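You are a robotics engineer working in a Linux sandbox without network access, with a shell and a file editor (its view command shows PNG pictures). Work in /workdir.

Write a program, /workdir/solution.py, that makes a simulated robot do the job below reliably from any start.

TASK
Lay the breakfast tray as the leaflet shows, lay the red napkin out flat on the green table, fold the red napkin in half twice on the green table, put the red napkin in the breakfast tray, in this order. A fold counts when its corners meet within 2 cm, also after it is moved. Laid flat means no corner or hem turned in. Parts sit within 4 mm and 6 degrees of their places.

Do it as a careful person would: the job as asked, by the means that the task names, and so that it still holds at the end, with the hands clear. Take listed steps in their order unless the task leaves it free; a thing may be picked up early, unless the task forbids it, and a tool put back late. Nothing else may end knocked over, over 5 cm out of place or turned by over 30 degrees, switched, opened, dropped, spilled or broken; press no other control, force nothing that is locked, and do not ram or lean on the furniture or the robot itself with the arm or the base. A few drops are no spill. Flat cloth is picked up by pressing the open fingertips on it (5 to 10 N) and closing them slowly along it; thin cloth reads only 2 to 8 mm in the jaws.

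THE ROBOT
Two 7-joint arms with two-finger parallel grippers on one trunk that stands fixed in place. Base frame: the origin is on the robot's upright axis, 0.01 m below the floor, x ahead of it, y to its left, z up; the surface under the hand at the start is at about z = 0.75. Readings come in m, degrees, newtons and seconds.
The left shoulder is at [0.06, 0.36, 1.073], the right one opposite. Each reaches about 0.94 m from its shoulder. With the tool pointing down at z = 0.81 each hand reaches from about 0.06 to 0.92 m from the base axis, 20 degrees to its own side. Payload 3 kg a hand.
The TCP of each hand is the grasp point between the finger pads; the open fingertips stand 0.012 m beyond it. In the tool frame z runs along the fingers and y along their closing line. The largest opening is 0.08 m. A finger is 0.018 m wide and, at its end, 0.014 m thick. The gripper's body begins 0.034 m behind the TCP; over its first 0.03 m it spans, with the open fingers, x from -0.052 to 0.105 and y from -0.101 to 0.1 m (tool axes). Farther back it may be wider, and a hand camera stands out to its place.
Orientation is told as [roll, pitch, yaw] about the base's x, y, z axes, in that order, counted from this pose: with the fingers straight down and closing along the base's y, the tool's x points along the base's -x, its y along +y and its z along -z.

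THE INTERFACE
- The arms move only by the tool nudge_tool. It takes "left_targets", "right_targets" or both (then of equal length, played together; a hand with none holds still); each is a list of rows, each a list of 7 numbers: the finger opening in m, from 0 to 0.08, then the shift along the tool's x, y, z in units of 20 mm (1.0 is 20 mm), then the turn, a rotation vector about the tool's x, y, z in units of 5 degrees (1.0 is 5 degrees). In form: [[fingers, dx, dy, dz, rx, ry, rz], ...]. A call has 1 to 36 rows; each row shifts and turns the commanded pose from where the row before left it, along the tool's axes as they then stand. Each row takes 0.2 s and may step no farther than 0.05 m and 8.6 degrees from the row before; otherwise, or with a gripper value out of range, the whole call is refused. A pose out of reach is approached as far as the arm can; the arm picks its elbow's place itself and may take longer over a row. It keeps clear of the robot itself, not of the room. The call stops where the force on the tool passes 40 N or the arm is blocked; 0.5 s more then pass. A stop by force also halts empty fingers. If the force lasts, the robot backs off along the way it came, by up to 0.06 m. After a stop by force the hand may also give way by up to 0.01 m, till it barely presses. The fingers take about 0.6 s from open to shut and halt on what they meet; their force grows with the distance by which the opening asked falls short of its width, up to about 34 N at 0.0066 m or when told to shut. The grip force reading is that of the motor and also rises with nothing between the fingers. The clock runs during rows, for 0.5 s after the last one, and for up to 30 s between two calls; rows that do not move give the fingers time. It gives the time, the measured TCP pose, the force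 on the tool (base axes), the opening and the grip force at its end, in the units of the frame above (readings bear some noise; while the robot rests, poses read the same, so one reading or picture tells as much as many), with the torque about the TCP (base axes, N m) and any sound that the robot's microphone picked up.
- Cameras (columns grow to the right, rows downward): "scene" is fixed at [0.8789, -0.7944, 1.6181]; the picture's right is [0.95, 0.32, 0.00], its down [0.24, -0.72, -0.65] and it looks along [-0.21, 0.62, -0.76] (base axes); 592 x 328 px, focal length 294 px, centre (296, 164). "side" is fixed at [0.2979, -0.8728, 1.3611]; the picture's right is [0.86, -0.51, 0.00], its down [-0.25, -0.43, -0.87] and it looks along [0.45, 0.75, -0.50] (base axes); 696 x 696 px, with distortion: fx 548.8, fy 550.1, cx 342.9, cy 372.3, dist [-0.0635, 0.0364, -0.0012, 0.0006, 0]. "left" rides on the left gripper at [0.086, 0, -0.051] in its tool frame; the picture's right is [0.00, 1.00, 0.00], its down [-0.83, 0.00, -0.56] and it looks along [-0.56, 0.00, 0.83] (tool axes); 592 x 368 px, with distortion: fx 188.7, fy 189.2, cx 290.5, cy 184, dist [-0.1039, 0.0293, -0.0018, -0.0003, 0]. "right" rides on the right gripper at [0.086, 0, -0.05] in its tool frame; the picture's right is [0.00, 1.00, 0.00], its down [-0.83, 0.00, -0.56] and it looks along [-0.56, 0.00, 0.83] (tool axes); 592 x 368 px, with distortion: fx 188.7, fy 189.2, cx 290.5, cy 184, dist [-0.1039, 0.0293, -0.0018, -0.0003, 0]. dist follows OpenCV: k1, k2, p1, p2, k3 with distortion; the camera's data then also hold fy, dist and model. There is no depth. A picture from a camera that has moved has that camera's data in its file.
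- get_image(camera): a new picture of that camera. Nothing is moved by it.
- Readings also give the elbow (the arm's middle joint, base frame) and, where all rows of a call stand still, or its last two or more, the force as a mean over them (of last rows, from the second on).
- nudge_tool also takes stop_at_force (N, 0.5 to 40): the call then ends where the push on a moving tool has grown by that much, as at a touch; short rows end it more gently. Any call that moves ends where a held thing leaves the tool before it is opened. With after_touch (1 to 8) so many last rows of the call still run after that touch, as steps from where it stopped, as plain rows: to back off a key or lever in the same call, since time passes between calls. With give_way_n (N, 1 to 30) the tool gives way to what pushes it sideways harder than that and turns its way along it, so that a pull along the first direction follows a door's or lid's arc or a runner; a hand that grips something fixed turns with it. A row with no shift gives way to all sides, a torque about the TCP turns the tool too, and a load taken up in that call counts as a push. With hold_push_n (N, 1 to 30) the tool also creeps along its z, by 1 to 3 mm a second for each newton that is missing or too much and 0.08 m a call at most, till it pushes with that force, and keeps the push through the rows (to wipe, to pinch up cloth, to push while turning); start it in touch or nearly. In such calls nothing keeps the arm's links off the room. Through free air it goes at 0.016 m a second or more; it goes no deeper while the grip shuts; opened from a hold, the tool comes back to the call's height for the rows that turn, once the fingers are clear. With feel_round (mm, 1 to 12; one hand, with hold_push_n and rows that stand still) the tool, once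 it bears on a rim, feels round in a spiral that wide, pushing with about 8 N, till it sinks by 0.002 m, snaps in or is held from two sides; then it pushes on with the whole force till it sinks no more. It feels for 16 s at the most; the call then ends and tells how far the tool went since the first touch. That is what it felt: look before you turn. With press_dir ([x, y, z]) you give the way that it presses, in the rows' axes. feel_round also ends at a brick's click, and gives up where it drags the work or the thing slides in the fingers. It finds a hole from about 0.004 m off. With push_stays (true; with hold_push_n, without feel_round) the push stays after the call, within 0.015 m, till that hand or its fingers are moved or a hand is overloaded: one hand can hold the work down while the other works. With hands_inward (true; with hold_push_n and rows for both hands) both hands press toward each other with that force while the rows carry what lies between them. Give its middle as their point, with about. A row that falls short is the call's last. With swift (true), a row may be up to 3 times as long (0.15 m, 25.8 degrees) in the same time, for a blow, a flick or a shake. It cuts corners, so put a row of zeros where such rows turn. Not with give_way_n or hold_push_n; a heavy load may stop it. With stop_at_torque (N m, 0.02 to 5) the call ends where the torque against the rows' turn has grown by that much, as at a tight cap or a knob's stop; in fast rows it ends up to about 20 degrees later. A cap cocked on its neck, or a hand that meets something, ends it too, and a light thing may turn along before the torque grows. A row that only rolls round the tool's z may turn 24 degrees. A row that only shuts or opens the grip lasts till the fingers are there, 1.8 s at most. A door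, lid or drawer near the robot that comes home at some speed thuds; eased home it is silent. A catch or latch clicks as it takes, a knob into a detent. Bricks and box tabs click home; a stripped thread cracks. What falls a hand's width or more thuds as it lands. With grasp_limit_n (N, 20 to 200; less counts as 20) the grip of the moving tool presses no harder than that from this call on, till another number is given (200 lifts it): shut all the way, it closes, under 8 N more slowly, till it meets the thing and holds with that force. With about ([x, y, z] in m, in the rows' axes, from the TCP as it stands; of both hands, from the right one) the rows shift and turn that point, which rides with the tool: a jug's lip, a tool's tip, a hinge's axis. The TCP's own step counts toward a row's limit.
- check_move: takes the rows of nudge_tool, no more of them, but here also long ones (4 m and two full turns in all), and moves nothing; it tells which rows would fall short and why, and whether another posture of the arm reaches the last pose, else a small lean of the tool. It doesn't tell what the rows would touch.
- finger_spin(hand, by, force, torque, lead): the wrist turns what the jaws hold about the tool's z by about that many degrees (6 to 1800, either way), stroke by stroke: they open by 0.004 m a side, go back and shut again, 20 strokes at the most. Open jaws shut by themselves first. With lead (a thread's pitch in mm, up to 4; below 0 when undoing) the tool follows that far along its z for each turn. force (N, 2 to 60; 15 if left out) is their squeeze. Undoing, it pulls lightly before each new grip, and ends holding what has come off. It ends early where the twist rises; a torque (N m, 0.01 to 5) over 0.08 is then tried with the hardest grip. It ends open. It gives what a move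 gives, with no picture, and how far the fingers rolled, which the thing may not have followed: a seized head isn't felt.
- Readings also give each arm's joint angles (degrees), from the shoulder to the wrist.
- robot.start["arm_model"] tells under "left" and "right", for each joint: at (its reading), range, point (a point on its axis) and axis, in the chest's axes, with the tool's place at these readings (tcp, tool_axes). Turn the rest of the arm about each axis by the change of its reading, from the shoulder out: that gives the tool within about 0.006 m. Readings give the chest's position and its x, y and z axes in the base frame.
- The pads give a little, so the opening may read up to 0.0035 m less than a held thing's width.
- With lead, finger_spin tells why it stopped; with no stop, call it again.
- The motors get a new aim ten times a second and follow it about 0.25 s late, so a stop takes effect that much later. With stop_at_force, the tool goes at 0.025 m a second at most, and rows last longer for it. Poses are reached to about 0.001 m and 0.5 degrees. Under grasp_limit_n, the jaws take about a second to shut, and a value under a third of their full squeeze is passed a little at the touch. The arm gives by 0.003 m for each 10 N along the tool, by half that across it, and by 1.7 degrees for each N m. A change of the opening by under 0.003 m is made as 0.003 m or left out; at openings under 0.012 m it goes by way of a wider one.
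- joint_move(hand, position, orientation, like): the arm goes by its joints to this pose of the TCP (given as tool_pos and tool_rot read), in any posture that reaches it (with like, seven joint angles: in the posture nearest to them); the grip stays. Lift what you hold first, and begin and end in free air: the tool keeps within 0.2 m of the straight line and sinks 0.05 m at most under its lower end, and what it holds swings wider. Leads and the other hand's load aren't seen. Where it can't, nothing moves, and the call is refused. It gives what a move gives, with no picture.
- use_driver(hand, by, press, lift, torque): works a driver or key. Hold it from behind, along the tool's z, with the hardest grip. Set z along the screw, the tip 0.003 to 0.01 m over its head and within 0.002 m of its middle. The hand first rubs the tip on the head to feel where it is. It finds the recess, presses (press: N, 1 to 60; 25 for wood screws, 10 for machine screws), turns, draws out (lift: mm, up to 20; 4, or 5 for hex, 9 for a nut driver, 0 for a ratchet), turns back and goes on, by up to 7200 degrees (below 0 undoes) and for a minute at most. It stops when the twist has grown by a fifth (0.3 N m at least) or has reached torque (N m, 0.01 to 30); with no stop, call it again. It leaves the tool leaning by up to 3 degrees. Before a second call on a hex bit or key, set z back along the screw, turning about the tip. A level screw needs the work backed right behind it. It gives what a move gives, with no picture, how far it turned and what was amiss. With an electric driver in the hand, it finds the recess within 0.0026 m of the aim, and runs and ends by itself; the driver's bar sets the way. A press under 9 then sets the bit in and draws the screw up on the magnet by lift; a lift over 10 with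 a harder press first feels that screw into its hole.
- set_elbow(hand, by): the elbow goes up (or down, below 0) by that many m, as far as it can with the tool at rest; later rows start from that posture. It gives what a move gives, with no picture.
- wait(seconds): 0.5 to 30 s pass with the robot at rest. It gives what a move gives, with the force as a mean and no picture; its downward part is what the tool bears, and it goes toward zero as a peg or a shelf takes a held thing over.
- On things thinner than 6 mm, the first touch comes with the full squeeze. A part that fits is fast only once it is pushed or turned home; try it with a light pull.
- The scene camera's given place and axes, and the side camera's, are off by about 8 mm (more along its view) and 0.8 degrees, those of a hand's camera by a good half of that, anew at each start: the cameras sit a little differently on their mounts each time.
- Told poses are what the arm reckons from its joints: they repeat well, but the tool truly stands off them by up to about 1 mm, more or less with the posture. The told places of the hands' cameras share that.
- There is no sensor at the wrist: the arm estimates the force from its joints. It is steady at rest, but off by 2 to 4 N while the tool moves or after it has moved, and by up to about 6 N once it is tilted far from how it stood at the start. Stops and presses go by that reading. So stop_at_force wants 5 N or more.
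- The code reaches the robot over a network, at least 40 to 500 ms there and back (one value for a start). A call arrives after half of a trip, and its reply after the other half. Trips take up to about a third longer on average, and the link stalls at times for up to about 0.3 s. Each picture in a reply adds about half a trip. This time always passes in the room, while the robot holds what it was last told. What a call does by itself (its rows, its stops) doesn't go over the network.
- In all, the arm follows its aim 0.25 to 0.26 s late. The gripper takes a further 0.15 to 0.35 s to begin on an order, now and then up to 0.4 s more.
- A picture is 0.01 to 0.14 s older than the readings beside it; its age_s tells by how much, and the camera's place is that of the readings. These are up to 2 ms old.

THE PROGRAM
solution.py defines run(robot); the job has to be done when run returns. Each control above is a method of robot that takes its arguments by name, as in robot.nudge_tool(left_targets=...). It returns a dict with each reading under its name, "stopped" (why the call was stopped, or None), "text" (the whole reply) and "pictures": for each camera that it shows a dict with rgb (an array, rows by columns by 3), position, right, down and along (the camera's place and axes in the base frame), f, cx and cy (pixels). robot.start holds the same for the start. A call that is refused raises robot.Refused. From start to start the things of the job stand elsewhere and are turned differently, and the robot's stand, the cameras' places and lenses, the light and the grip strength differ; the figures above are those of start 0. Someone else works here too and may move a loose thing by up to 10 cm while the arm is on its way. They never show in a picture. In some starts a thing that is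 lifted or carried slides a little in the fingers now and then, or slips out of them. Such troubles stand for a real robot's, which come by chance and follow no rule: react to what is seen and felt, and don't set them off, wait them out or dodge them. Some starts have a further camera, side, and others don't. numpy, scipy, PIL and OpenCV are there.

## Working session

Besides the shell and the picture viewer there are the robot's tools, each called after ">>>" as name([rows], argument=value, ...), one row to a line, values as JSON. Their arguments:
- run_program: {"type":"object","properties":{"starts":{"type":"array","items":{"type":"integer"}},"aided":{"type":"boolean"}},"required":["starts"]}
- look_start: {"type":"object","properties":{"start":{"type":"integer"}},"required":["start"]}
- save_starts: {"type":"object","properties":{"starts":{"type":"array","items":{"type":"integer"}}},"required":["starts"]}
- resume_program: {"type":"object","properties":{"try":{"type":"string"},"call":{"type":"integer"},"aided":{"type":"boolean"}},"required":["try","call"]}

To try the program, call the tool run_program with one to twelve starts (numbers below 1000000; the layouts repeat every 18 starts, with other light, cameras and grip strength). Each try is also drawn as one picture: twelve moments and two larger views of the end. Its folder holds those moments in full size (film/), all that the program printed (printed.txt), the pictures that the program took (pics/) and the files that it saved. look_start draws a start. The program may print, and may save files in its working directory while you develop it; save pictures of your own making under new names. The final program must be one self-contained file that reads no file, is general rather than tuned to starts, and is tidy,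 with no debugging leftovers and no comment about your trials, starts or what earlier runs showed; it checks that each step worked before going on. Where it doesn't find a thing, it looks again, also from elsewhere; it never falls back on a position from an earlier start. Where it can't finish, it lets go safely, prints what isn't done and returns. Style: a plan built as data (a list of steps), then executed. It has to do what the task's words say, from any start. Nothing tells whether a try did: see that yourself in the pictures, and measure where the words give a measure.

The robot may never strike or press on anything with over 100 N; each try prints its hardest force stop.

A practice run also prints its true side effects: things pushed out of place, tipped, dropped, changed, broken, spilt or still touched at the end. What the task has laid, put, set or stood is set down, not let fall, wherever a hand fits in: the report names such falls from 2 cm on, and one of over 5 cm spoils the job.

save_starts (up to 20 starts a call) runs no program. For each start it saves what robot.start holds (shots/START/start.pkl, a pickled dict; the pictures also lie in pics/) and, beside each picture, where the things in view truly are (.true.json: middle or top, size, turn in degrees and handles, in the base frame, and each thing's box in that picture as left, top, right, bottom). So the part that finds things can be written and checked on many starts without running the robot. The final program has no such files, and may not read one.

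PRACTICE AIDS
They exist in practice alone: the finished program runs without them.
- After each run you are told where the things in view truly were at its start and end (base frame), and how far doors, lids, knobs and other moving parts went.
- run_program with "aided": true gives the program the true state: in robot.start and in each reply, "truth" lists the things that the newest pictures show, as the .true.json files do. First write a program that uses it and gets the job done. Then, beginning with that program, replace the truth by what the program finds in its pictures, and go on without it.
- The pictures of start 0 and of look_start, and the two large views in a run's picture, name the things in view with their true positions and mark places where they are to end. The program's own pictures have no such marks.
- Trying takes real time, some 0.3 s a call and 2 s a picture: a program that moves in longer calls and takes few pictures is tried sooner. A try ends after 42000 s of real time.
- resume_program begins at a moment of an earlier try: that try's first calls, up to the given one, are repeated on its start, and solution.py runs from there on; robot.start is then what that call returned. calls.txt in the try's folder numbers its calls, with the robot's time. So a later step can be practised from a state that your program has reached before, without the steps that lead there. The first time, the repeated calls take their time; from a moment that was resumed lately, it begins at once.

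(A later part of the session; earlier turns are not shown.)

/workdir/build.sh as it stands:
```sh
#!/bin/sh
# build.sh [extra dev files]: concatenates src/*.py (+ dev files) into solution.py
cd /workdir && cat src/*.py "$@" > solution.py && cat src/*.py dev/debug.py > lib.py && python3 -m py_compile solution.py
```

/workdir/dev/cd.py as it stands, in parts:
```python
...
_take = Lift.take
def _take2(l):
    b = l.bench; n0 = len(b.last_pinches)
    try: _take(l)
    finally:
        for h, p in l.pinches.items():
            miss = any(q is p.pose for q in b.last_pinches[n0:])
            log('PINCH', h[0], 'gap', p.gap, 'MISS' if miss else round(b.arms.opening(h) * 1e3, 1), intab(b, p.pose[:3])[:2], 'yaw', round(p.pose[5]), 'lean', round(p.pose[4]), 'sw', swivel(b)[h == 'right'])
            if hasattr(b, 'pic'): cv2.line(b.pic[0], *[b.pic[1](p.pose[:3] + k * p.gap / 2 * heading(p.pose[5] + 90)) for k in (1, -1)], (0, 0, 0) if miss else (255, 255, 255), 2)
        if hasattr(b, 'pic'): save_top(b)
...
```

```bash
cd /workdir && cat src/80_cloth.py src/85_lift.py
```

```text
# ---------------------------------------------------------------- seeing the napkin

NAPKIN = 0.36
EDGE_STEP = 0.002
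SQUARE_ENOUGH = 0.3

# A corner's sides are the directions in which the outline leaves it: onward and backward.
# Its squareness, from 0 to 1, is how much it looks like one of the napkin's own corners lying flat.
Corner = namedtuple("Corner", "point sides squareness")
# A quadrangle's corners are front left, back left, back right and front right; each side follows its corner.
Quadrangle = namedtuple("Quadrangle", "corners sides stray")


def line_through(points):
    middle = points.mean(axis=0)
    direction = np.linalg.svd(points - middle, full_matrices=False)[2][0]
    return middle, direction * np.sign(direction @ (points[-1] - points[0]))


def crossing(first, second):
    """Where two lines meet, each a point and a direction."""
    (a, along_a), (b, along_b) = first, second
    return a + along_a * np.linalg.lstsq(np.c_[along_a, -along_b], b - a, rcond=None)[0][0]


class Sheet:
    """The napkin's outline as it shows from above."""

    def __init__(self, bench, views):
        surface = shifted(bench.table, [0, 0, 0.002, 0, 0, 0])
        self.views = views
        self.chart = chart = Chart(views, surface, bench.table_half + 0.05, 0.002)
        red = chart.opened(chart.closest["red"] & ~chart.bare, 0.002)
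        blurred = chart.closest["wood"] & (chart.distance_to(chart.bare) < 0.007) & (chart.distance_to(red) < 0.007)
        found = patches(ndimage.binary_fill_holes(~chart.opened(~(red | blurred), 0.004)))
        if not found or found[0].sum() * chart.cell ** 2 < 0.05 * NAPKIN ** 2:
            raise Setback("the napkin is nowhere to be seen")
        self.mask = found[0]
        self.middle = at_height(chart.points[self.mask].mean(axis=0), bench.top)
        self.edge = self.sharpened(self.traced())
        self.depth = chart.depth_in(self.mask)
        shade = np.log(chart.rgb[..., 0] + 10)
        self.creases = abs(cv2.GaussianBlur(shade, (0, 0), 1) - cv2.GaussianBlur(shade, (0, 0), 2))
        angles = angle_between(*(np.roll(self.edge, k, axis=0) - self.edge for k in (14, -14)))
        peaks = (angles == ndimage.minimum_filter1d(angles, 21, mode="wrap")) & (angles < 150)
        corners = [self.corner_at(k) for k in np.flatnonzero(peaks)]
        self.corners = [c for c in corners if np.cross(*c.sides)[2] > 0]

    def traced(self):
        """Evenly spaced points counter-clockwise round the mask."""
        cells = cv2.findContours(self.mask.astype(np.uint8), cv2.RETR_EXTERNAL, cv2.CHAIN_APPROX_NONE)[0][0]
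        loop = ndimage.gaussian_filter1d(self.chart.point(cells[:, 0, ::-1]), 1, axis=0, mode="wrap")
        run = np.r_[0, np.cumsum(norm(np.diff(loop, axis=0)))]
        return np.array([np.interp(np.arange(0, run[-1], EDGE_STEP), run, c) for c in loop.T]).T

    def sharpened(self, edge):
        """The outline moved to where the colour is midway between the napkin's and that of the ground."""
        out = np.cross(unit(np.roll(edge, -2, axis=0) - np.roll(edge, 2, axis=0)), UP)
        across = edge[:, None] + out[:, None] * np.linspace(-0.0075, 0.0075, 16)[:, None]
        r, g, _ = sample(self.chart.rgb, self.chart.cells(across)[..., ::-1]).T
        redness = (r - g) / (r + g + 10)
        share = np.clip((redness - redness[-1] + 0.005) / (abs(redness[0] - redness[-1]) + 0.01), 0, 1)
        return edge + out * 0.016 * (share.mean(axis=0)[:, None] - 0.5)

    def corner_at(self, k):
        """The corner at this point of the outline, judged near its tip and, as that may be bent, farther off."""
        near = (norm(self.chart.points - self.edge[k]) < 0.08) & (self.depth > 0.009)
        roughness = max(np.percentile(self.creases[near], 95) - 0.015, 0) if near.any() else 0.1
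        readings = []
        for first, last, trust in ((4, 24, 1.0), (18, 42, 0.75)):
            runs = [self.edge[(k + way * np.arange(first, last)) % len(self.edge)] for way in (1, -1)]
            lines = [line_through(run) for run in runs]
            meeting, sides = crossing(*lines), np.array([along for _, along in lines])
            waviness = max(norm(np.cross(run - middle, along)).max() for run, (middle, along) in zip(runs, lines))
            flaws = [(angle_between(*sides) - 90) / 18, norm(meeting - self.edge[k]) / (first * EDGE_STEP),
                     waviness / 0.006, roughness / 0.025]
            squareness = trust * np.exp(-norm(flaws) ** 2)
            if squareness > SQUARE_ENOUGH or not readings:
                readings.append(Corner(meeting if squareness > SQUARE_ENOUGH else self.edge[k], sides, squareness))
        return max(readings, key=lambda corner: corner.squareness)

    def quadrangle(self, facing):
        """The four-sided figure closest to the outline, with its front about toward this heading."""
        rough, _ = self.chart.rectangle(self.mask)
        rough = level_frame(rough[:3, 3], wrapped(bearing(rough[:, 0]), facing, 90))
        tips = (placed(inverse(rough), self.edge) @ np.array([heading(a) for a in (45, 135, 225, 315)]).T).argmax(axis=0)
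        starts, ends, strays = [], [], []
        for first, last in zip(tips, np.roll(tips, -1)):
            side = np.roll(self.edge, -first, axis=0)[8:max((last - first) % len(self.edge) - 8, 12)]
            middle, along = line_through(side)
            out = np.cross(along, UP)
            offsets = (side - middle) @ out
            starts.append((middle + out * np.median(offsets[:20]), along))
            ends.append((middle + out * np.median(offsets[-20:]), along))
            strays.append(abs(offsets).max())
        corners = np.array([crossing(starts[k], ends[k - 1]) for k in range(4)])
        return Quadrangle(corners, norm(np.roll(corners, -1, axis=0) - corners),
                          max(*strays, *cdist(corners, self.edge).min(axis=1)))

    def pinch_site(self, point, yaw, gap):
        """The place nearest to the point where both open fingertips stand on the cloth, or None."""
        sites = point + square_of_shifts(0.09, 0.002)
        depths = [self.chart.read(self.depth, sites + side * (gap / 2 + 0.007) * heading(yaw + 90))
                  for side in (-1, 0, 1)]
        sites = sites[np.min(depths, axis=0) > 0.011]
        return sites[norm(sites - point).argmin()] if len(sites) else None


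def is_rectangle(quadrangle, length, width, tolerance):
    return quadrangle.stray < tolerance and abs(quadrangle.sides - [length, width] * 2).max() < 1.5 * tolerance


def look_at_napkin(bench):
    """Look down from both sides on where the napkin was last; if it isn't there, find it and look again."""
    arms = bench.arms
    arms.gap.update(dict.fromkeys(HANDS, OPEN))
    yaw = bearing(bench.table[:, 0])
    for _ in range(3):
        if bench.napkin is None:
            views = [view for standpoint in STANDPOINTS[0] for view in bench.look_from_above(*standpoint)]
            bench.napkin = Sheet(bench, views).middle
        expected, bench.napkin = bench.napkin, None
        above = np.r_[np.clip(expected[:2], (0.4, -0.13), (0.66, 0.16)), bench.top + 0.36]
        bench.travel({hand: bench.reaching(hand, above + 0.19 * side * heading(yaw + 90), yaw - 90 * side)
                      for hand, side in SIDE.items()})
        sheet = Sheet(bench, [arms.look(hand) for hand in HANDS])
        bench.napkin = sheet.middle
        if norm(sheet.middle - expected) < 0.12:
            return sheet
    raise Setback("the napkin does not stay where it is")


# ---------------------------------------------------------------- holding the napkin

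ARM_RANGE = (0.3, 0.82)
ARMS_APART = 0.025
CLOTH_READS = 0.001
SPLAY = 0.02
PINCH_PUSH, RESTING_PUSH = 9, 5

# A pinch's pose is that of the open fingers on the cloth. As they shut, the one on the tool's
# +y or -y side may keep its place: then still is 1 or -1, else 0.
Pinch = namedtuple("Pinch", "pose gap still")
# How cloth is laid down: how long and wide it lies, how far the hands go while it sinks and how high they end.
Drape = namedtuple("Drape", "length width run height")


def find_lane(bench, stance, drape, facings):
    """The place to end a lay in with the most room for the cloth and for hands that stand like this.

    Also gives how tight it is there: above 1, something hardly fits.
    """
    chart = bench.chart
    bench.note_heights()
    things, tall_things = (-chart.depth_in(bench.heights[0] > height) for height in (0.003, 0.03))
    ends = chart.points[::3, ::3].reshape(-1, 1, 3)
    options = []
    for facing in facings:
        lane, forward = level_frame([0, 0, 0], facing), level_frame([0, 0, 0], wrapped(facing, 0, 180))
        across = (-drape.width / 2, drape.width / 2)
        lying, swept = (ends + placed(lane, box((0.015 - length, 0.015), across, (0, 0), 0.03)[::2])
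                        for length in (drape.length, drape.run + 0.03))
        margins = [(bench.table_half - 0.025 - abs(placed(inverse(bench.table), lying)[..., :2])).min(axis=1),
                   chart.read(things, lying, 1) - 0.01, chart.read(tall_things, swept, 1) + 0.02]
        for hand, p in stance.items():
            tool = forward @ tool_frame(p)
            for back, leeway in ((0, 0), (drape.length - 0.03, 0), (drape.run, 0.06)):
                moved = ends - back * heading(facing)
                stretch = norm((moved + tool[:3, 3] - bench.arms.shoulder[hand])[..., :2])
                margins += [stretch + leeway - ARM_RANGE[0], ARM_RANGE[1] + leeway - stretch,
                            chart.read(tall_things, moved + placed(tool, HAND_BODY[::7]), 1) + 0.02 + leeway]
        tightness = sum(np.exp(-margin.min(axis=1) / 0.015) for margin in margins)
        tightness += 12 * (ends[:, 0, 1] - drape.length / 2 * lane[1, 0]) ** 2
        options.append((np.r_[ends[tightness.argmin(), 0, :2], drape.height, facing], tightness.min()))
    return min(options, key=lambda option: option[1])


def behind(place, back, height):
    return np.r_[place[:2] - back * heading(place[3])[:2], height, place[3]]


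class Lift:
    """Pinches that are led as one. A place tells where their middle is: [x, y, height, heading]."""

    def __init__(self, bench, pinches, facing):
        self.bench, self.arms, self.pinches = bench, bench.arms, pinches
        self.take_offsets({hand: p + np.r_[still * gap / 2 * heading(p[5] + 90), 0, 0, 0]
                           for hand, (p, gap, still) in pinches.items()}, facing)

    def take_offsets(self, poses, facing):
        middle = np.mean([p[:3] for p in poses.values()], axis=0)
        self.place = np.r_[middle - UP * self.bench.top, facing]
        self.offsets = {hand: carried(p, inverse(level_frame(middle, facing))) for hand, p in poses.items()}

    def stance(self):
        """The hands' poses about their middle when they stand side by side."""
        about_turn = level_frame([0, 0, 0], self.place[3] - wrapped(self.place[3], 0, 180))
        return {hand: carried(p, about_turn) for hand, p in self.offsets.items()}

    def poses(self, place):
        motion = level_frame(place[:3] + UP * self.bench.top, place[3])
        poses = {hand: carried(p, motion) for hand, p in self.offsets.items()}
        return {hand: self.bench.reaching(hand, p[:3], p[5]) for hand, p in poses.items()}

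    def paths(self, *places):
        stops = [self.place, *places]
        passed = [self.poses(place) for a, b in zip(stops, stops[1:])
                  for place in np.linspace(a, b, int(max(norm((b - a)[:3]) / 0.1, abs(b - a)[3] / 12)) + 2)[1:]]
        return {hand: [poses[hand] for poses in passed] for hand in self.offsets}

    def lead(self, *places, speed=0.12, **options):
        self.arms.move(self.paths(*places), speed, **options)
        self.place = places[-1]

    def is_possible(self, *places):
        """Whether the arms can get to the pinches and on through these places, clear of each other."""
        paths = self.paths(*places)
        if any(self.arms.gap_between(dict(zip(paths, poses))) < ARMS_APART for poses in zip(*paths.values())):
            return False
        return self.arms.can_follow({hand: [raised(pinch.pose, 0.1), pinch.pose] + paths[hand]
                                     for hand, pinch in self.pinches.items()})

    def look_closely(self, sheet):
        """The napkin's outline, measured better from not far above the pinches."""
        self.bench.travel({hand: raised(pinch.pose, 0.15) for hand, pinch in self.pinches.items()})
        return Sheet(self.bench, sheet.views + [self.arms.look(hand) for hand in self.pinches])

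    def touch_down(self):
        self.arms.follow({hand: [at_height(self.arms.aim[hand], self.bench.top + FINGERTIP + 0.005)]
                          for hand in self.pinches}, 0.025, stop_at_force=7)

    def get_ready(self, posture):
        """High above the table, turn the hands as the pinches need them and park an idle one."""
        bench, arms = self.bench, self.arms
        arms.move({hand: [bench.reaching(hand, arms.aim[hand][:3], self.pinches[hand].pose[5])
                          if hand in self.pinches else bench.parked(hand)] for hand in HANDS})
        arms.set_elbows(posture)

    def approach(self):
        """Set the open fingertips on the cloth."""
        self.arms.gap.update({hand: pinch.gap for hand, pinch in self.pinches.items()})
        self.bench.travel({hand: raised(pinch.pose, 0.04) for hand, pinch in self.pinches.items()})
        self.touch_down()

    def take(self, push=PINCH_PUSH, squeeze=FIRM):
        """Press the open fingertips on the cloth, close them slowly along it and make sure that they hold it."""
        arms = self.arms
        self.approach()
        arms.jaws(dict.fromkeys(self.pinches, 0.0), 12, 7,
                  {hand: still * gap / 2 for hand, (_, gap, still) in self.pinches.items()},
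                  hold_push_n=push, grasp_limit_n=squeeze)
        arms.follow({hand: [raised(arms.aim[hand], 0.008)] for hand in self.pinches}, 0.02)
        missed = [pinch.pose for hand, pinch in self.pinches.items() if arms.opening(hand) < CLOTH_READS]
        if missed:
            self.bench.last_pinches += missed
            self.unpinch()
            self.withdraw()
            raise Setback("the fingers did not catch the napkin")

    def check(self):
        if min(self.arms.opening(hand) for hand in self.pinches) < CLOTH_READS:
            raise Setback("the napkin slipped from the fingers")

    def shake(self, stroke):
        arms = self.arms
        arms.move({hand: [arms.aim[hand] + np.r_[stroke, 0, 0, 0], arms.aim[hand]] * 2 for hand in self.pinches},
                  0.74, swift=True)

    def set_apart(self, distance):
        for p in self.offsets.values():
            p[:2] = 0, np.sign(p[1]) * distance / 2

    def stretch(self):
        """Move the hands apart till the cloth between them is taut, then ease it a little; gives their distance."""
        self.set_apart(0.48)
        self.arms.follow(self.paths(self.place), 0.008, stop_at_force=5)
        distance = norm((self.arms.measured("left") - self.arms.measured("right"))[:3]) - 0.01
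        self.set_apart(distance)
        self.lead(self.place)
        return distance

    def lay(self, lane, drape, speed):
        """Let the hanging hem graze the table, then sink while going ahead, so that the cloth trails out flat."""
        self.bench.napkin = at_height(behind(lane, drape.length / 2, 0)[:3], self.bench.top)
        self.lead(behind(lane, drape.run, drape.length + 0.025), speed=0.2)
        self.arms.rest(1.5)
        self.lead(behind(lane, drape.length + 0.02, drape.length - 0.01), behind(lane, 0.02, drape.height + 0.005),
                  lane, speed=speed)

    def unpinch(self):
        """Open the fingers while they press, which smooths their pleat out."""
        self.touch_down()
        self.arms.jaws({hand: pinch.gap for hand, pinch in self.pinches.items()}, 10, 5,
                       {hand: -still * gap / 2 for hand, (_, gap, still) in self.pinches.items()},
                       hold_push_n=RESTING_PUSH)

    def let_go_of_hem(self, distance):
        """Land moving back and inward, which splays the drooping corners; then open, and draw the slack out."""
        spare = self.arms.gap_between(self.poses(self.place)) - 0.015
        self.set_apart(distance - np.clip(spare, 0, 2 * SPLAY))
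        self.lead(behind(self.place, SPLAY, FINGERTIP + 0.01), speed=0.05)
        self.unpinch()
        lane = level_frame([0, 0, 0], self.place[3])
        pulls = {hand: placed(lane, [2 * SPLAY, np.sign(p[1]) * SPLAY, 0]) for hand, p in self.offsets.items()}
        self.arms.follow({hand: [self.arms.aim[hand] + np.r_[pull, 0, 0, 0]] for hand, pull in pulls.items()}, 0.03,
                         hold_push_n=RESTING_PUSH)

    def push_over(self):
        """Open the fingers and lay the ridge that stood between them over to the front."""
        self.arms.jaws(dict.fromkeys(self.pinches, 0.03), 3)
        self.lead(behind(self.place, -0.04, 0.03), speed=0.06)
        self.withdraw()

    def withdraw(self):
        self.arms.move({hand: [raised(self.arms.aim[hand], 0.06)] for hand in self.pinches}, 0.08)
```

```bash
cd /workdir && cat src/90_napkin.py src/95_plan.py mock.py
```

```text
# ---------------------------------------------------------------- spreading the napkin

# A grip is a way to take a corner: how wide the fingers open, and what it costs to close them
# at this or that angle to the corner's side.
Grip = namedtuple("Grip", "gap costs")
NEAT_GRIP = Grip(0.042, {0: 0.0, 90: 0.06, 180: 0.0, 270: 0.06})
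ROUGH_GRIP = Grip(0.06, {askew: 0.05 + abs(wrapped(askew, 0, 180)) / 2000 for askew in range(0, 360, 15)})
BY_A_HEM, BY_A_CORNER = Drape(0.36, 0.37, 0.39, 0.05), Drape(0.46, 0.2, 0.47, 0.03)


def is_flat(bench, sheet):
    return is_rectangle(sheet.quadrangle(bearing(bench.table[:, 0])), NAPKIN, NAPKIN, 0.011)


def hem_likeness(first, second):
    """How much two corners of the outline look like the ends of one hem, from 0 to 1."""
    ends = [a.squareness * (1 + 2 * np.exp(-(angle_between(a.sides, b.point - a.point).min() / 18) ** 2))
            for a, b in ((first, second), (second, first))]
    return (sum(ends) + 4 * np.exp(-((norm(first.point - second.point) - NAPKIN) / 0.13) ** 2)) / 10


def has_room(bench, hand, pinch):
    """Whether the hand gets to this pinch on the table or in the tray's bed, clear of other things."""
    tips = placed(tool_frame(pinch.pose), finger_points(pinch.gap))
    over_table = abs(placed(inverse(bench.table), pinch.pose[:3])[:2]) < bench.table_half
    return (bench.room(hand, pinch.pose) > 0 and over_table.all() and bench.clearance(tips) > -TRAY_FLOOR - 0.004
            and norm(pinch.pose[:2] - bench.arms.shoulder[hand][:2]) > ARM_RANGE[0] + 0.015)


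def corner_pinches(bench, sheet, hand, corner, toward, turn):
    """The pinches of a corner after which the hand can turn that much, each with its cost, the best first."""
    side = min(corner.sides, key=lambda direction: angle_between(direction, toward))
    options = []
    for grip in (NEAT_GRIP, ROUGH_GRIP) if corner.squareness > SQUARE_ENOUGH / 2 else (ROUGH_GRIP,):
        for askew, cost in grip.costs.items():
            yaw = wrapped(bearing(side) + 90 + askew, MIDDLE_YAW[hand])
            site = sheet.pinch_site(corner.point, yaw, grip.gap)
            if site is None or abs(yaw + turn - MIDDLE_YAW[hand]) > 115:
                continue
            still = np.sign((site - corner.point) @ heading(yaw + 90))
            pinch = Pinch(bench.reaching(hand, at_height(site, bench.top + FINGERTIP), yaw), grip.gap, still)
            repeats = sum(norm(p[:2] - site[:2]) < 0.04 and abs(wrapped(p[5] - yaw, 0, 180)) < 25
                          for p in bench.last_pinches)
            if has_room(bench, hand, pinch):
                options.append((cost + norm(site - corner.point) + abs(yaw + turn) / 20000 + 0.025 * repeats, pinch))
    return sorted(options, key=lambda option: option[0])


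def lifts_by_two_corners(bench, sheet):
    """Lifts by two corners of the outline that lie about side by side, the most promising first, with their lanes."""
    def promise(pair):
        repeats = sum(norm(p[:2] - corner.point[:2]) < 0.08 for p, corner in product(bench.last_pinches, pair))
        return hem_likeness(*pair) - 0.06 * repeats

    yaw = bearing(bench.table[:, 0])
    pairs = [(a, b) for a, b in product(sheet.corners, repeat=2)
             if norm(a.point - b.point) > 0.2 and abs(bearing(a.point - b.point) - 90) < 60]
    stance = {hand: pose([0, 0.13 * SIDE[hand], 0]) for hand in HANDS}
    lanes = {way: find_lane(bench, stance, BY_A_HEM, [yaw + way])[0] for way in (0, 180)}
    for left, right in sorted(pairs, key=promise, reverse=True)[:8]:
        ahead = bearing(left.point - right.point) - 90
        lane = lanes[180 if (sheet.middle - left.point) @ heading(ahead) > -0.02 else 0]
        options = product(corner_pinches(bench, sheet, "left", left, right.point - left.point, yaw - ahead)[:12],
                          corner_pinches(bench, sheet, "right", right, left.point - right.point, yaw - ahead)[:12])
        lifts = (Lift(bench, {"left": a, "right": b}, lane[3] + ahead - yaw)
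                 for (_, a), (_, b) in sorted(options, key=lambda pair: pair[0][0] + pair[1][0]))
        for lift in islice((lift for lift in lifts if bench.arms.gap_between(lift.poses(lift.place)) > 0.035), 2):
            if lift.is_possible(behind(lift.place, 0, 0.3), behind(lane, 0.17, 0.42), behind(lane, 0.39, 0.38), lane):
                yield lift, lane


def hang_by_two_corners(bench, lift, lane):
    """Lift the napkin, shake it out and lay it down again."""
    lift.get_ready(ELBOW_UP)
    lift.take()
    lift.lead(behind(lift.place, 0, 0.3), behind(lane, 0.17, 0.42), speed=0.2)
    lift.shake(-0.08 * UP)
    lift.check()
    distance = lift.stretch()
    lift.shake(-0.09 * bench.table[:3, 0])
    drape = BY_A_HEM._replace(width=max(distance + 0.08, BY_A_HEM.width))
    lane, _ = find_lane(bench, lift.stance(), drape, [lane[3]])
    lift.lay(behind(lane, SPLAY, drape.height), drape._replace(run=drape.run - SPLAY), 0.15)
    lift.let_go_of_hem(distance)
    lift.withdraw()
    bench.last_pinches = [bench.arms.aim[hand] for hand in HANDS]


def hang_by_one_corner(bench, sheet):
    """Lift the napkin by one point and lay it across the table at full length: its far tip is then a corner."""
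    options = []
    for hand in HANDS:
        stance = {hand: pose([0, 0, 0], MIDDLE_YAW[hand])}
        lane, tightness = find_lane(bench, stance, BY_A_CORNER, (-125, -105, -85, -60, 60, 85, 105, 125))
        options += [(cost - 0.02 * corner.squareness + 0.05 * tightness, hand, pinch, lane) for corner in sheet.corners
                    for cost, pinch in corner_pinches(bench, sheet, hand, corner, sheet.middle - corner.point, 0)]
    if not options:
        raise Setback("no hand can take the napkin where it lies")
    _, hand, pinch, lane = min(options, key=lambda option: option[0])
    lift = Lift(bench, {hand: pinch}, lane[3] + pinch.pose[5] - MIDDLE_YAW[hand])
    lift.get_ready(ELBOW_UP)
    lift.take()
    lift.lead(behind(lift.place, 0, 0.3), behind(lane, 0.25, 0.53), speed=0.2)
    lift.shake(-0.1 * UP)
    lift.check()
    lift.lay(lane, BY_A_CORNER, 0.17)
    lift.unpinch()
    lift.withdraw()
    bench.last_pinches = []


def shake_out(bench, sheet):
    found = next(lifts_by_two_corners(bench, sheet), None)
    if found:
        hang_by_two_corners(bench, *found)
    else:
        hang_by_one_corner(bench, sheet)


def spread_napkin(bench):
    """Hang the napkin from its corners and lay it down again till it lies flat where it can be folded."""
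    for _ in range(8):
        sheet = look_at_napkin(bench)
        if is_flat(bench, sheet) and lift_to_fold(bench, sheet, FIRST_FOLD):
            return
        shake_out(bench, sheet)
    raise Setback("the napkin does not lie flat")


# ---------------------------------------------------------------- folding the napkin

# A fold halves the napkin's length. The first one is laid askew, so that the hands can stand
# one behind the other for the second without the arms meeting.
Fold = namedtuple("Fold", "width gap push squeeze drape facings")
FIRST_FOLD = Fold(NAPKIN, 0.05, PINCH_PUSH, FIRM, Drape(0.185, 0.37, 0.25, 0.028), (-45, 135))
SECOND_FOLD = Fold(NAPKIN / 2, 0.06, PINCH_PUSH, GENTLE, Drape(0.185, 0.26, 0.31, 0.028), (0, 180))
HEM_INSET, CREASE_INSET = 0.018, 0.011


def lift_to_fold(bench, sheet, fold):
    """The lift by both ends of the line that the fold is to lie on, with its lane; None if it can't be done."""
    yaw, doubled = bearing(bench.table[:, 0]), fold.width < NAPKIN
    quadrangle = sheet.quadrangle(wrapped(bench.creases[0] + 90, yaw, 180) if doubled else yaw)
    if not is_rectangle(quadrangle, NAPKIN, fold.width, 0.02):
        return None
    ends = dict(zip(HANDS, quadrangle.corners.reshape(2, 2, 3).mean(axis=1)))
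    pinches = {}
    for hand in HANDS:
        inward = unit(ends[other(hand)] - ends[hand])
        inset = CREASE_INSET if doubled and inward @ heading(bench.creases[0]) < 0 else HEM_INSET
        inset += np.median((sheet.edge[norm(sheet.edge - ends[hand]) < 0.05] - ends[hand]) @ inward)
        site = at_height(ends[hand] + inset * inward, bench.top + FINGERTIP)
        pinches[hand] = Pinch(pose(site, bearing(inward)), fold.gap, 0)
    ahead = bearing(ends["left"] - ends["right"]) - 90
    lane, _ = find_lane(bench, Lift(bench, pinches, ahead).stance(), fold.drape, yaw + np.array(fold.facings))
    lift = Lift(bench, pinches, ahead + lane[3] - wrapped(lane[3], yaw, 180))
    possible = (all(has_room(bench, hand, pinch) for hand, pinch in pinches.items())
                and lift.is_possible(behind(lift.place, 0, 0.21), behind(lane, fold.drape.run, 0.21), lane))
    return (lift, lane) if possible else None


def check_halves(bench, lift):
    pass


def fold_napkin(bench, fold):
    """Raise the napkin by its middle line, so that the halves come together, and lay it down doubled."""
    sheet = look_at_napkin(bench)
    found = lift_to_fold(bench, sheet, fold)
    if found:
        found[0].get_ready(ELBOW_OUT)
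        found = lift_to_fold(bench, found[0].look_closely(sheet), fold)
    if not found:
        raise Undone("the napkin does not lie ready for this fold")
    lift, lane = found
    lift.take(fold.push, fold.squeeze)
    check_halves(bench, lift)
    bench.creases, bench.last_pinches = lane[3] + np.r_[0, bench.creases[0] - lift.place[3]], []
    lift.lead(behind(lift.place, 0, 0.21))
    lift.lay(lane, fold.drape, 0.08)
    lift.check()
    lift.push_over()
    if not is_rectangle(look_at_napkin(bench).quadrangle(lane[3]), NAPKIN / 2, fold.width, 0.02):
        raise Undone("the fold is askew")


# ---------------------------------------------------------------- putting the napkin in the tray

PACKET_REACH = 0.13
TIP_GAP = 0.055


def packet_frame(bench, sheet):
    """The twice folded napkin's frame: under its middle, x toward the tip in which the creases meet."""
    quadrangle = sheet.quadrangle(bench.creases[0])
    if not is_rectangle(quadrangle, NAPKIN / 2, NAPKIN / 2, 0.03):
        raise Undone("the napkin is no longer neatly folded")
    middle = at_height(quadrangle.corners.mean(axis=0), bench.top)
    tip = max(quadrangle.corners, key=lambda corner: corner @ sum(map(heading, bench.creases)))
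    return level_frame(middle, bearing(tip - middle))


def look_at_packet(bench, middle):
    """Look straight down on the folded napkin with the right hand's camera."""
    yaw = bearing(bench.tray[:, 0]) + 45
    bench.arms.gap["right"], bench.napkin = OPEN, middle
    bench.travel({"right": pose(at_height(middle, bench.top + 0.2) + 0.02 * heading(yaw), yaw)})
    return Sheet(bench, [bench.arms.look("right")])


def slide_packet(bench, packet, goal):
    """Press on the middle of the folded napkin, which holds its layers together, and slide it to the goal."""
    arms, turn = bench.arms, bearing((goal @ inverse(packet))[:, 0])
    slide = Lift(bench, {"right": Pinch(pose(packet[:3, 3] + UP * FINGERTIP, 60 - turn / 2), OPEN, 0)}, 0)
    bench.travel({"left": bench.parked("left")})
    slide.approach()
    arms.jaws({"right": OPEN}, 6, slides={"right": 0}, hold_push_n=RESTING_PUSH)
    bench.creases += turn
    arms.move({"right": [carried(arms.aim["right"], goal @ inverse(packet))]}, 0.04, hold_push_n=RESTING_PUSH)
    slide.withdraw()


def draw_over_rim(bench, sheet, entered):
    """Pinch the folded napkin's tip, where all layers hang together, and draw it low into the tray."""
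    way = bearing(entered[:, 0])
    tip = sheet.edge[(sheet.edge @ heading(way)).argmax()]
    site = at_height(tip - (TIP_GAP / 2 - 0.002) * heading(way), bench.top + FINGERTIP)
    lift = Lift(bench, {"right": Pinch(pose(site, way + 90), TIP_GAP, 1)}, way)
    lift.take(RESTING_PUSH, GENTLE)
    end = np.r_[placed(entered, [PACKET_REACH - TIP_GAP, 0, 0])[:2], TRAY_FLOOR + 0.03, way]
    lift.lead(behind(lift.place, 0, 0.04), behind(end, 0.1, 0.04), end, speed=0.05)
    lift.check()
    lift.push_over()


def put_napkin_in_tray(bench):
    """Slide the folded napkin up to the tray, draw it in tip first and turn it square, so that no layer hangs free."""
    bed = bench.tray @ level_frame([TRAY_BED[0], 0, 0], -90)
    waiting, entered = (bed @ level_frame([x, -0.01, 0]) for x in (-TRAY_HALF[1] - 0.04 - PACKET_REACH, -0.01))
    slide_packet(bench, packet_frame(bench, look_at_napkin(bench)), waiting)
    draw_over_rim(bench, look_at_packet(bench, waiting[:3, 3]), entered)
    slide_packet(bench, packet_frame(bench, look_at_packet(bench, bed[:3, 3])), bed @ level_frame([0, 0, 0], 45))
    sheet = look_at_packet(bench, bed[:3, 3])
    if abs(placed(inverse(bed), sheet.edge)[:, :2]).max() > TRAY_BED_HALF + 0.005:
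        raise Undone("the napkin does not lie within the tray")


# ---------------------------------------------------------------- the plan

Step = namedtuple("Step", "name action arguments attempts")

PLAN = [
    Step("find the table and the tray", Bench.get_bearings, (), 3),
    Step("stand the juice glass in the tray", lay_part, (GLASS, 0), 10),
    Step("stand the egg cup in the tray", lay_part, (CUP, 1), 10),
    Step("stand the honey jar in the tray", lay_part, (JAR, 2), 10),
    Step("stand the salt shaker in the tray", lay_part, (SHAKER, 3), 10),
    Step("set the egg in its cup", lay_part, (EGG, CUP), 10),
    Step("chart the cleared table", Bench.survey, (STANDPOINTS[0],), 3),
    Step("lay the napkin out flat", spread_napkin, (), 30),
    Step("fold the napkin in half", fold_napkin, (FIRST_FOLD,), 20),
    Step("fold the napkin in half again", fold_napkin, (SECOND_FOLD,), 12),
    Step("put the napkin in the tray", put_napkin_in_tray, (), 8),
]


def free_hands(bench):
    """Set down whatever the hands still hold, open them and raise them clear."""
    arms = bench.arms
    if bench.table is None:
        return
    arms.rest(1.0)
    holding = [hand for hand in HANDS if arms.gap[hand] == 0 and arms.opening(hand) > 0.001]
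    if holding and bench.napkin is not None:
        middle = np.mean([arms.aim[hand][:3] for hand in holding], axis=0)
        if middle[2] > bench.top + OVER_THINGS:
            arms.follow({hand: [arms.aim[hand] + np.r_[(bench.napkin - middle)[:2], 0, 0, 0, 0]] for hand in holding}, 0.1)
    if holding:
        arms.follow({hand: [at_height(arms.aim[hand], min(arms.aim[hand][2], bench.top + 0.04))] for hand in holding},
                    0.025, stop_at_force=8)
    shut = [hand for hand in HANDS if arms.gap[hand] == 0]
    if shut:
        arms.jaws({hand: min(arms.opening(hand) + 0.025, OPEN) for hand in shut}, 3)
    arms.follow({hand: [at_height(arms.aim[hand], max(arms.aim[hand][2], bench.top + OVER_THINGS))] for hand in HANDS}, 0.1)


def run(robot):
    bench = Bench(robot)
    attempts, current = [0] * len(PLAN), 0
    while current < len(PLAN) and attempts[current] < PLAN[current].attempts:
        step = PLAN[current]
        attempts[current] += 1
        try:
            step.action(bench, *step.arguments)
            current += 1
        except (Setback, robot.Refused) as trouble:
            print(f"{step.name}: {trouble}")
            free_hands(bench)
            if isinstance(trouble, Undone):
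                current = [step.action for step in PLAN].index(spread_napkin)
    if bench.table is not None:
        bench.arms.follow({hand: bench.route(hand, bench.parked(hand), OVER_THINGS) for hand in HANDS}, 0.24)
    for step in PLAN[current:]:
        print("not done:", step.name)
"""smoke test of the napkin stage of solution.py with a kinematic fake robot"""
import os,sys,pickle,numpy as np,cv2,inspect
os.makedirs('/tmp/mock',exist_ok=True); sys.path.insert(0,'/workdir'); os.chdir('/tmp/mock')
import solution as S
from solution import *
D=pickle.load(open('/workdir/runs/015_start8/data.pkl','rb')); P0=[p for p in D['pics'].values() if p['cam']=='left'][0]
def rect(f,x0,x1,w): return placed(f,[[x1,w/2,0],[x0,w/2,0],[x0,-w/2,0],[x1,-w/2,0]])
class R:
    class Refused(Exception): pass
    def __init__(s):
        s.f={h:tool_frame(pose([.5,.25*SIDE[h],1.0])) for h in HANDS}; s.g=dict.fromkeys(HANDS,.08); s.cloth=rect(D['table']@level_frame([-.14,.1,0]),-.1,.1,.3); s.start=s.wait()
        K=np.array([[P0['f'],0,P0['cx']-.5],[0,P0['fy'],P0['cy']-.5],[0,0,1]]); px=np.indices((368,592))[::-1].reshape(2,-1).T.astype(float)
        s.rays=np.c_[cv2.undistortPoints(px[:,None],K,np.array(P0['dist'],float))[:,0],np.ones(len(px))]
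    def wait(s,**k):
        r={'time_s':0,'text':'time_s','stopped':None,'chest axes':np.eye(3),'chest position':[0,0,1.073],'truth':[dict(name='red napkin',own_corners=s.cloth,lies_open=1,centre=s.cloth.mean(0),top_z=.75)]}
        for h in HANDS: p=tool_pose(s.f[h]); r.update({h+'_tool_pos':p[:3],h+'_tool_rot':p[3:],h+'_finger_gap':max(s.g[h],.002),h+'_force':[0,0,0],h+'_elbow':[.1,.36*SIDE[h],1.3],h+'_joint angles':[0]*7})
        return r
    def joint_move(s,**k): return s.wait()
    def check_move(s,**k): return {'text':''}
    def nudge_tool(s,**k):
        n={len(k[h+'_targets']) for h in HANDS if h+'_targets' in k}; assert len(n)==1 and 0<max(n)<=36
        for h in HANDS:
            f0=s.f[h]
            for r in k.get(h+'_targets',[]):
                r=np.array(r); m=3 if k.get('swift') else 1; assert 0<=r[0]<=.08 and norm(r[1:4])*.02<=.05*m and norm(r[4:])*5<=8.6*m,r
                s.g[h]=r[0]; s.f[h]=s.f[h]@frame(Rotation.from_rotvec(r[4:]*5,degrees=True).as_matrix(),r[1:4]*.02)
            if h+'_targets' in k and k.get('hold_push_n') and s.g[h]==.08: s.cloth=placed(s.f[h]@inverse(f0),s.cloth)
        return s.wait()
    def get_image(s,camera):
        h=camera if camera in HANDS else 'left'; t,e=D['mount'][h]; c=s.f[h]@t; ct=c@shifted(np.eye(4),e); d=s.rays@ct[:3,:3].T
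        p=ct[:3,3]+d*((D['table'][2,3]-ct[2,3])/np.minimum(d[:,2],-1e-3))[:,None]; im=np.full((len(p),3),120,np.uint8)
        for q,col in ((rect(D['table'],-.35,.35,.99),(100,130,95)),(rect(D['tray'],-.158,.158,.248),(140,80,45)),(rect(D['table']@level_frame([.2,-.2,0]),-.1,.1,.42),(220,210,200)),(s.cloth,(200,50,50))):
            im[np.all([np.cross(b-a,p-a)[:,2]>0 for a,b in zip(q,np.roll(q,-1,0))],0)]=col
        r=s.wait(); r['pictures']={camera:dict({k:P0[k] for k in ('f','fy','cx','cy','dist')},rgb=im.reshape(368,592,3),position=c[:3,3],right=c[:3,0],down=c[:3,1],along=c[:3,2])}; return r
r=R()
def bearings(b):
    for h in HANDS: b.arms.mount[h].error=D['mount'][h][1]
    b.table,b.table_half,b.tray=D['table'],D['half'],D['tray']; b.map_table(b.look_from_above())
_lay=Lift.lay
def lay(l,lane,d,*a): _lay(l,lane,d,*a); r.cloth=rect(level_frame([*lane[:2],l.bench.top],lane[3]),.015-d.length,.015,.185 if d is SECOND_FOLD.drape else .364)
Lift.lay=lay
_un=Lift.push_over
def un(l,*a):
    _un(l,*a)
    if len(l.pinches)==1: r.cloth=rect(D['tray']@level_frame([-.03,0,0],45),-.09,.09,.18)
Lift.push_over=un
S.PLAN[:]=[Step('b',bearings,(),1)]+[s._replace(attempts=2) for s in S.PLAN if 'napkin' in s.name and 'off' not in s.name]
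S.run(r)
if os.path.exists('log.txt'): os.system("grep -A12 -E 'Traceback' log.txt | tail -8; grep -E 'PRINT|END' log.txt | cut -c1-150; rm log.txt")
```

```bash
cd /workdir && sed -i 's/^def _take2(l):/def _take2(l, *a):/; s/    try: _take(l)$/    try: _take(l, *a)/' dev/cd.py && ./build.sh dev/debug.py dev/cd.py dev/r3.py && time OMP_NUM_THREADS=1 python3 mock.py 2>&1 | tail -30; nproc; cat nl.sh ex.sh tops.py | head -60
```

```text
[132 0s] PRINT put the napkin in the tray: again
[269 0s] PRINT put the napkin in the tray: again
[272 0s] PRINT not done: lay the napkin out flat
[272 0s] PRINT not done: fold the napkin in half
[272 0s] PRINT not done: fold the napkin in half again
[272 0s] PRINT not done: put the napkin in the tray
[272 0s] END real 24
2
#!/bin/sh
# nl.sh run start [from [to]] : compact napkin log (at most 60 lines unless told)
W=400 ./lg.sh $1 $2 | sed -n '/sheet/,$p' | grep -v "is_possible\|SETBACK\| ! " | sed 's/PRINT lay the napkin out flat:/XX/; s/take (\[(l \[[^]]*\] \([0-9.]*\) \[[^]]*\]) (r \[[^]]*\] \([0-9.]*\) \[[^]]*\])\]/got \1 \2/' | sed -n "${3:-1},${4:-60}p" | cut -c1-${W:-130}
#!/bin/sh
for r in "$@"; do grep -hE "VARIANT|\] [FT][0-9]|Error|Setback|passed its|leant" runs/${r}_*/log.txt | sed 's/^\[[0-9]* [0-9]*s\] //; s/,//g' | cut -c1-150; done
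import sys,glob,os
from PIL import Image
from mont import mont
import numpy as np
# tops.py PATTERN cols scale [from [to]] : one row (or more) per run
d=sys.argv[1]; cols=int(sys.argv[2]); sc=float(sys.argv[3]); sl=slice(*[int(a) for a in sys.argv[4:]],*([None] if len(sys.argv)<6 else []))
ims=[]
for dd in sorted(glob.glob(f'runs/{d}'),key=lambda x:int(x.split('start')[1])):
    row=[np.array(Image.open(f))[15:,40:400] for f in sorted(glob.glob(dd+'/top_*.png'))[sl]]
    ims+=row+[np.zeros((295,360,3),np.uint8)]*(-len(row)%cols)
mont(ims,'pics/a.png',cols,sc)
real	0m24.588s
user	0m23.580s
sys	0m1.284s
```

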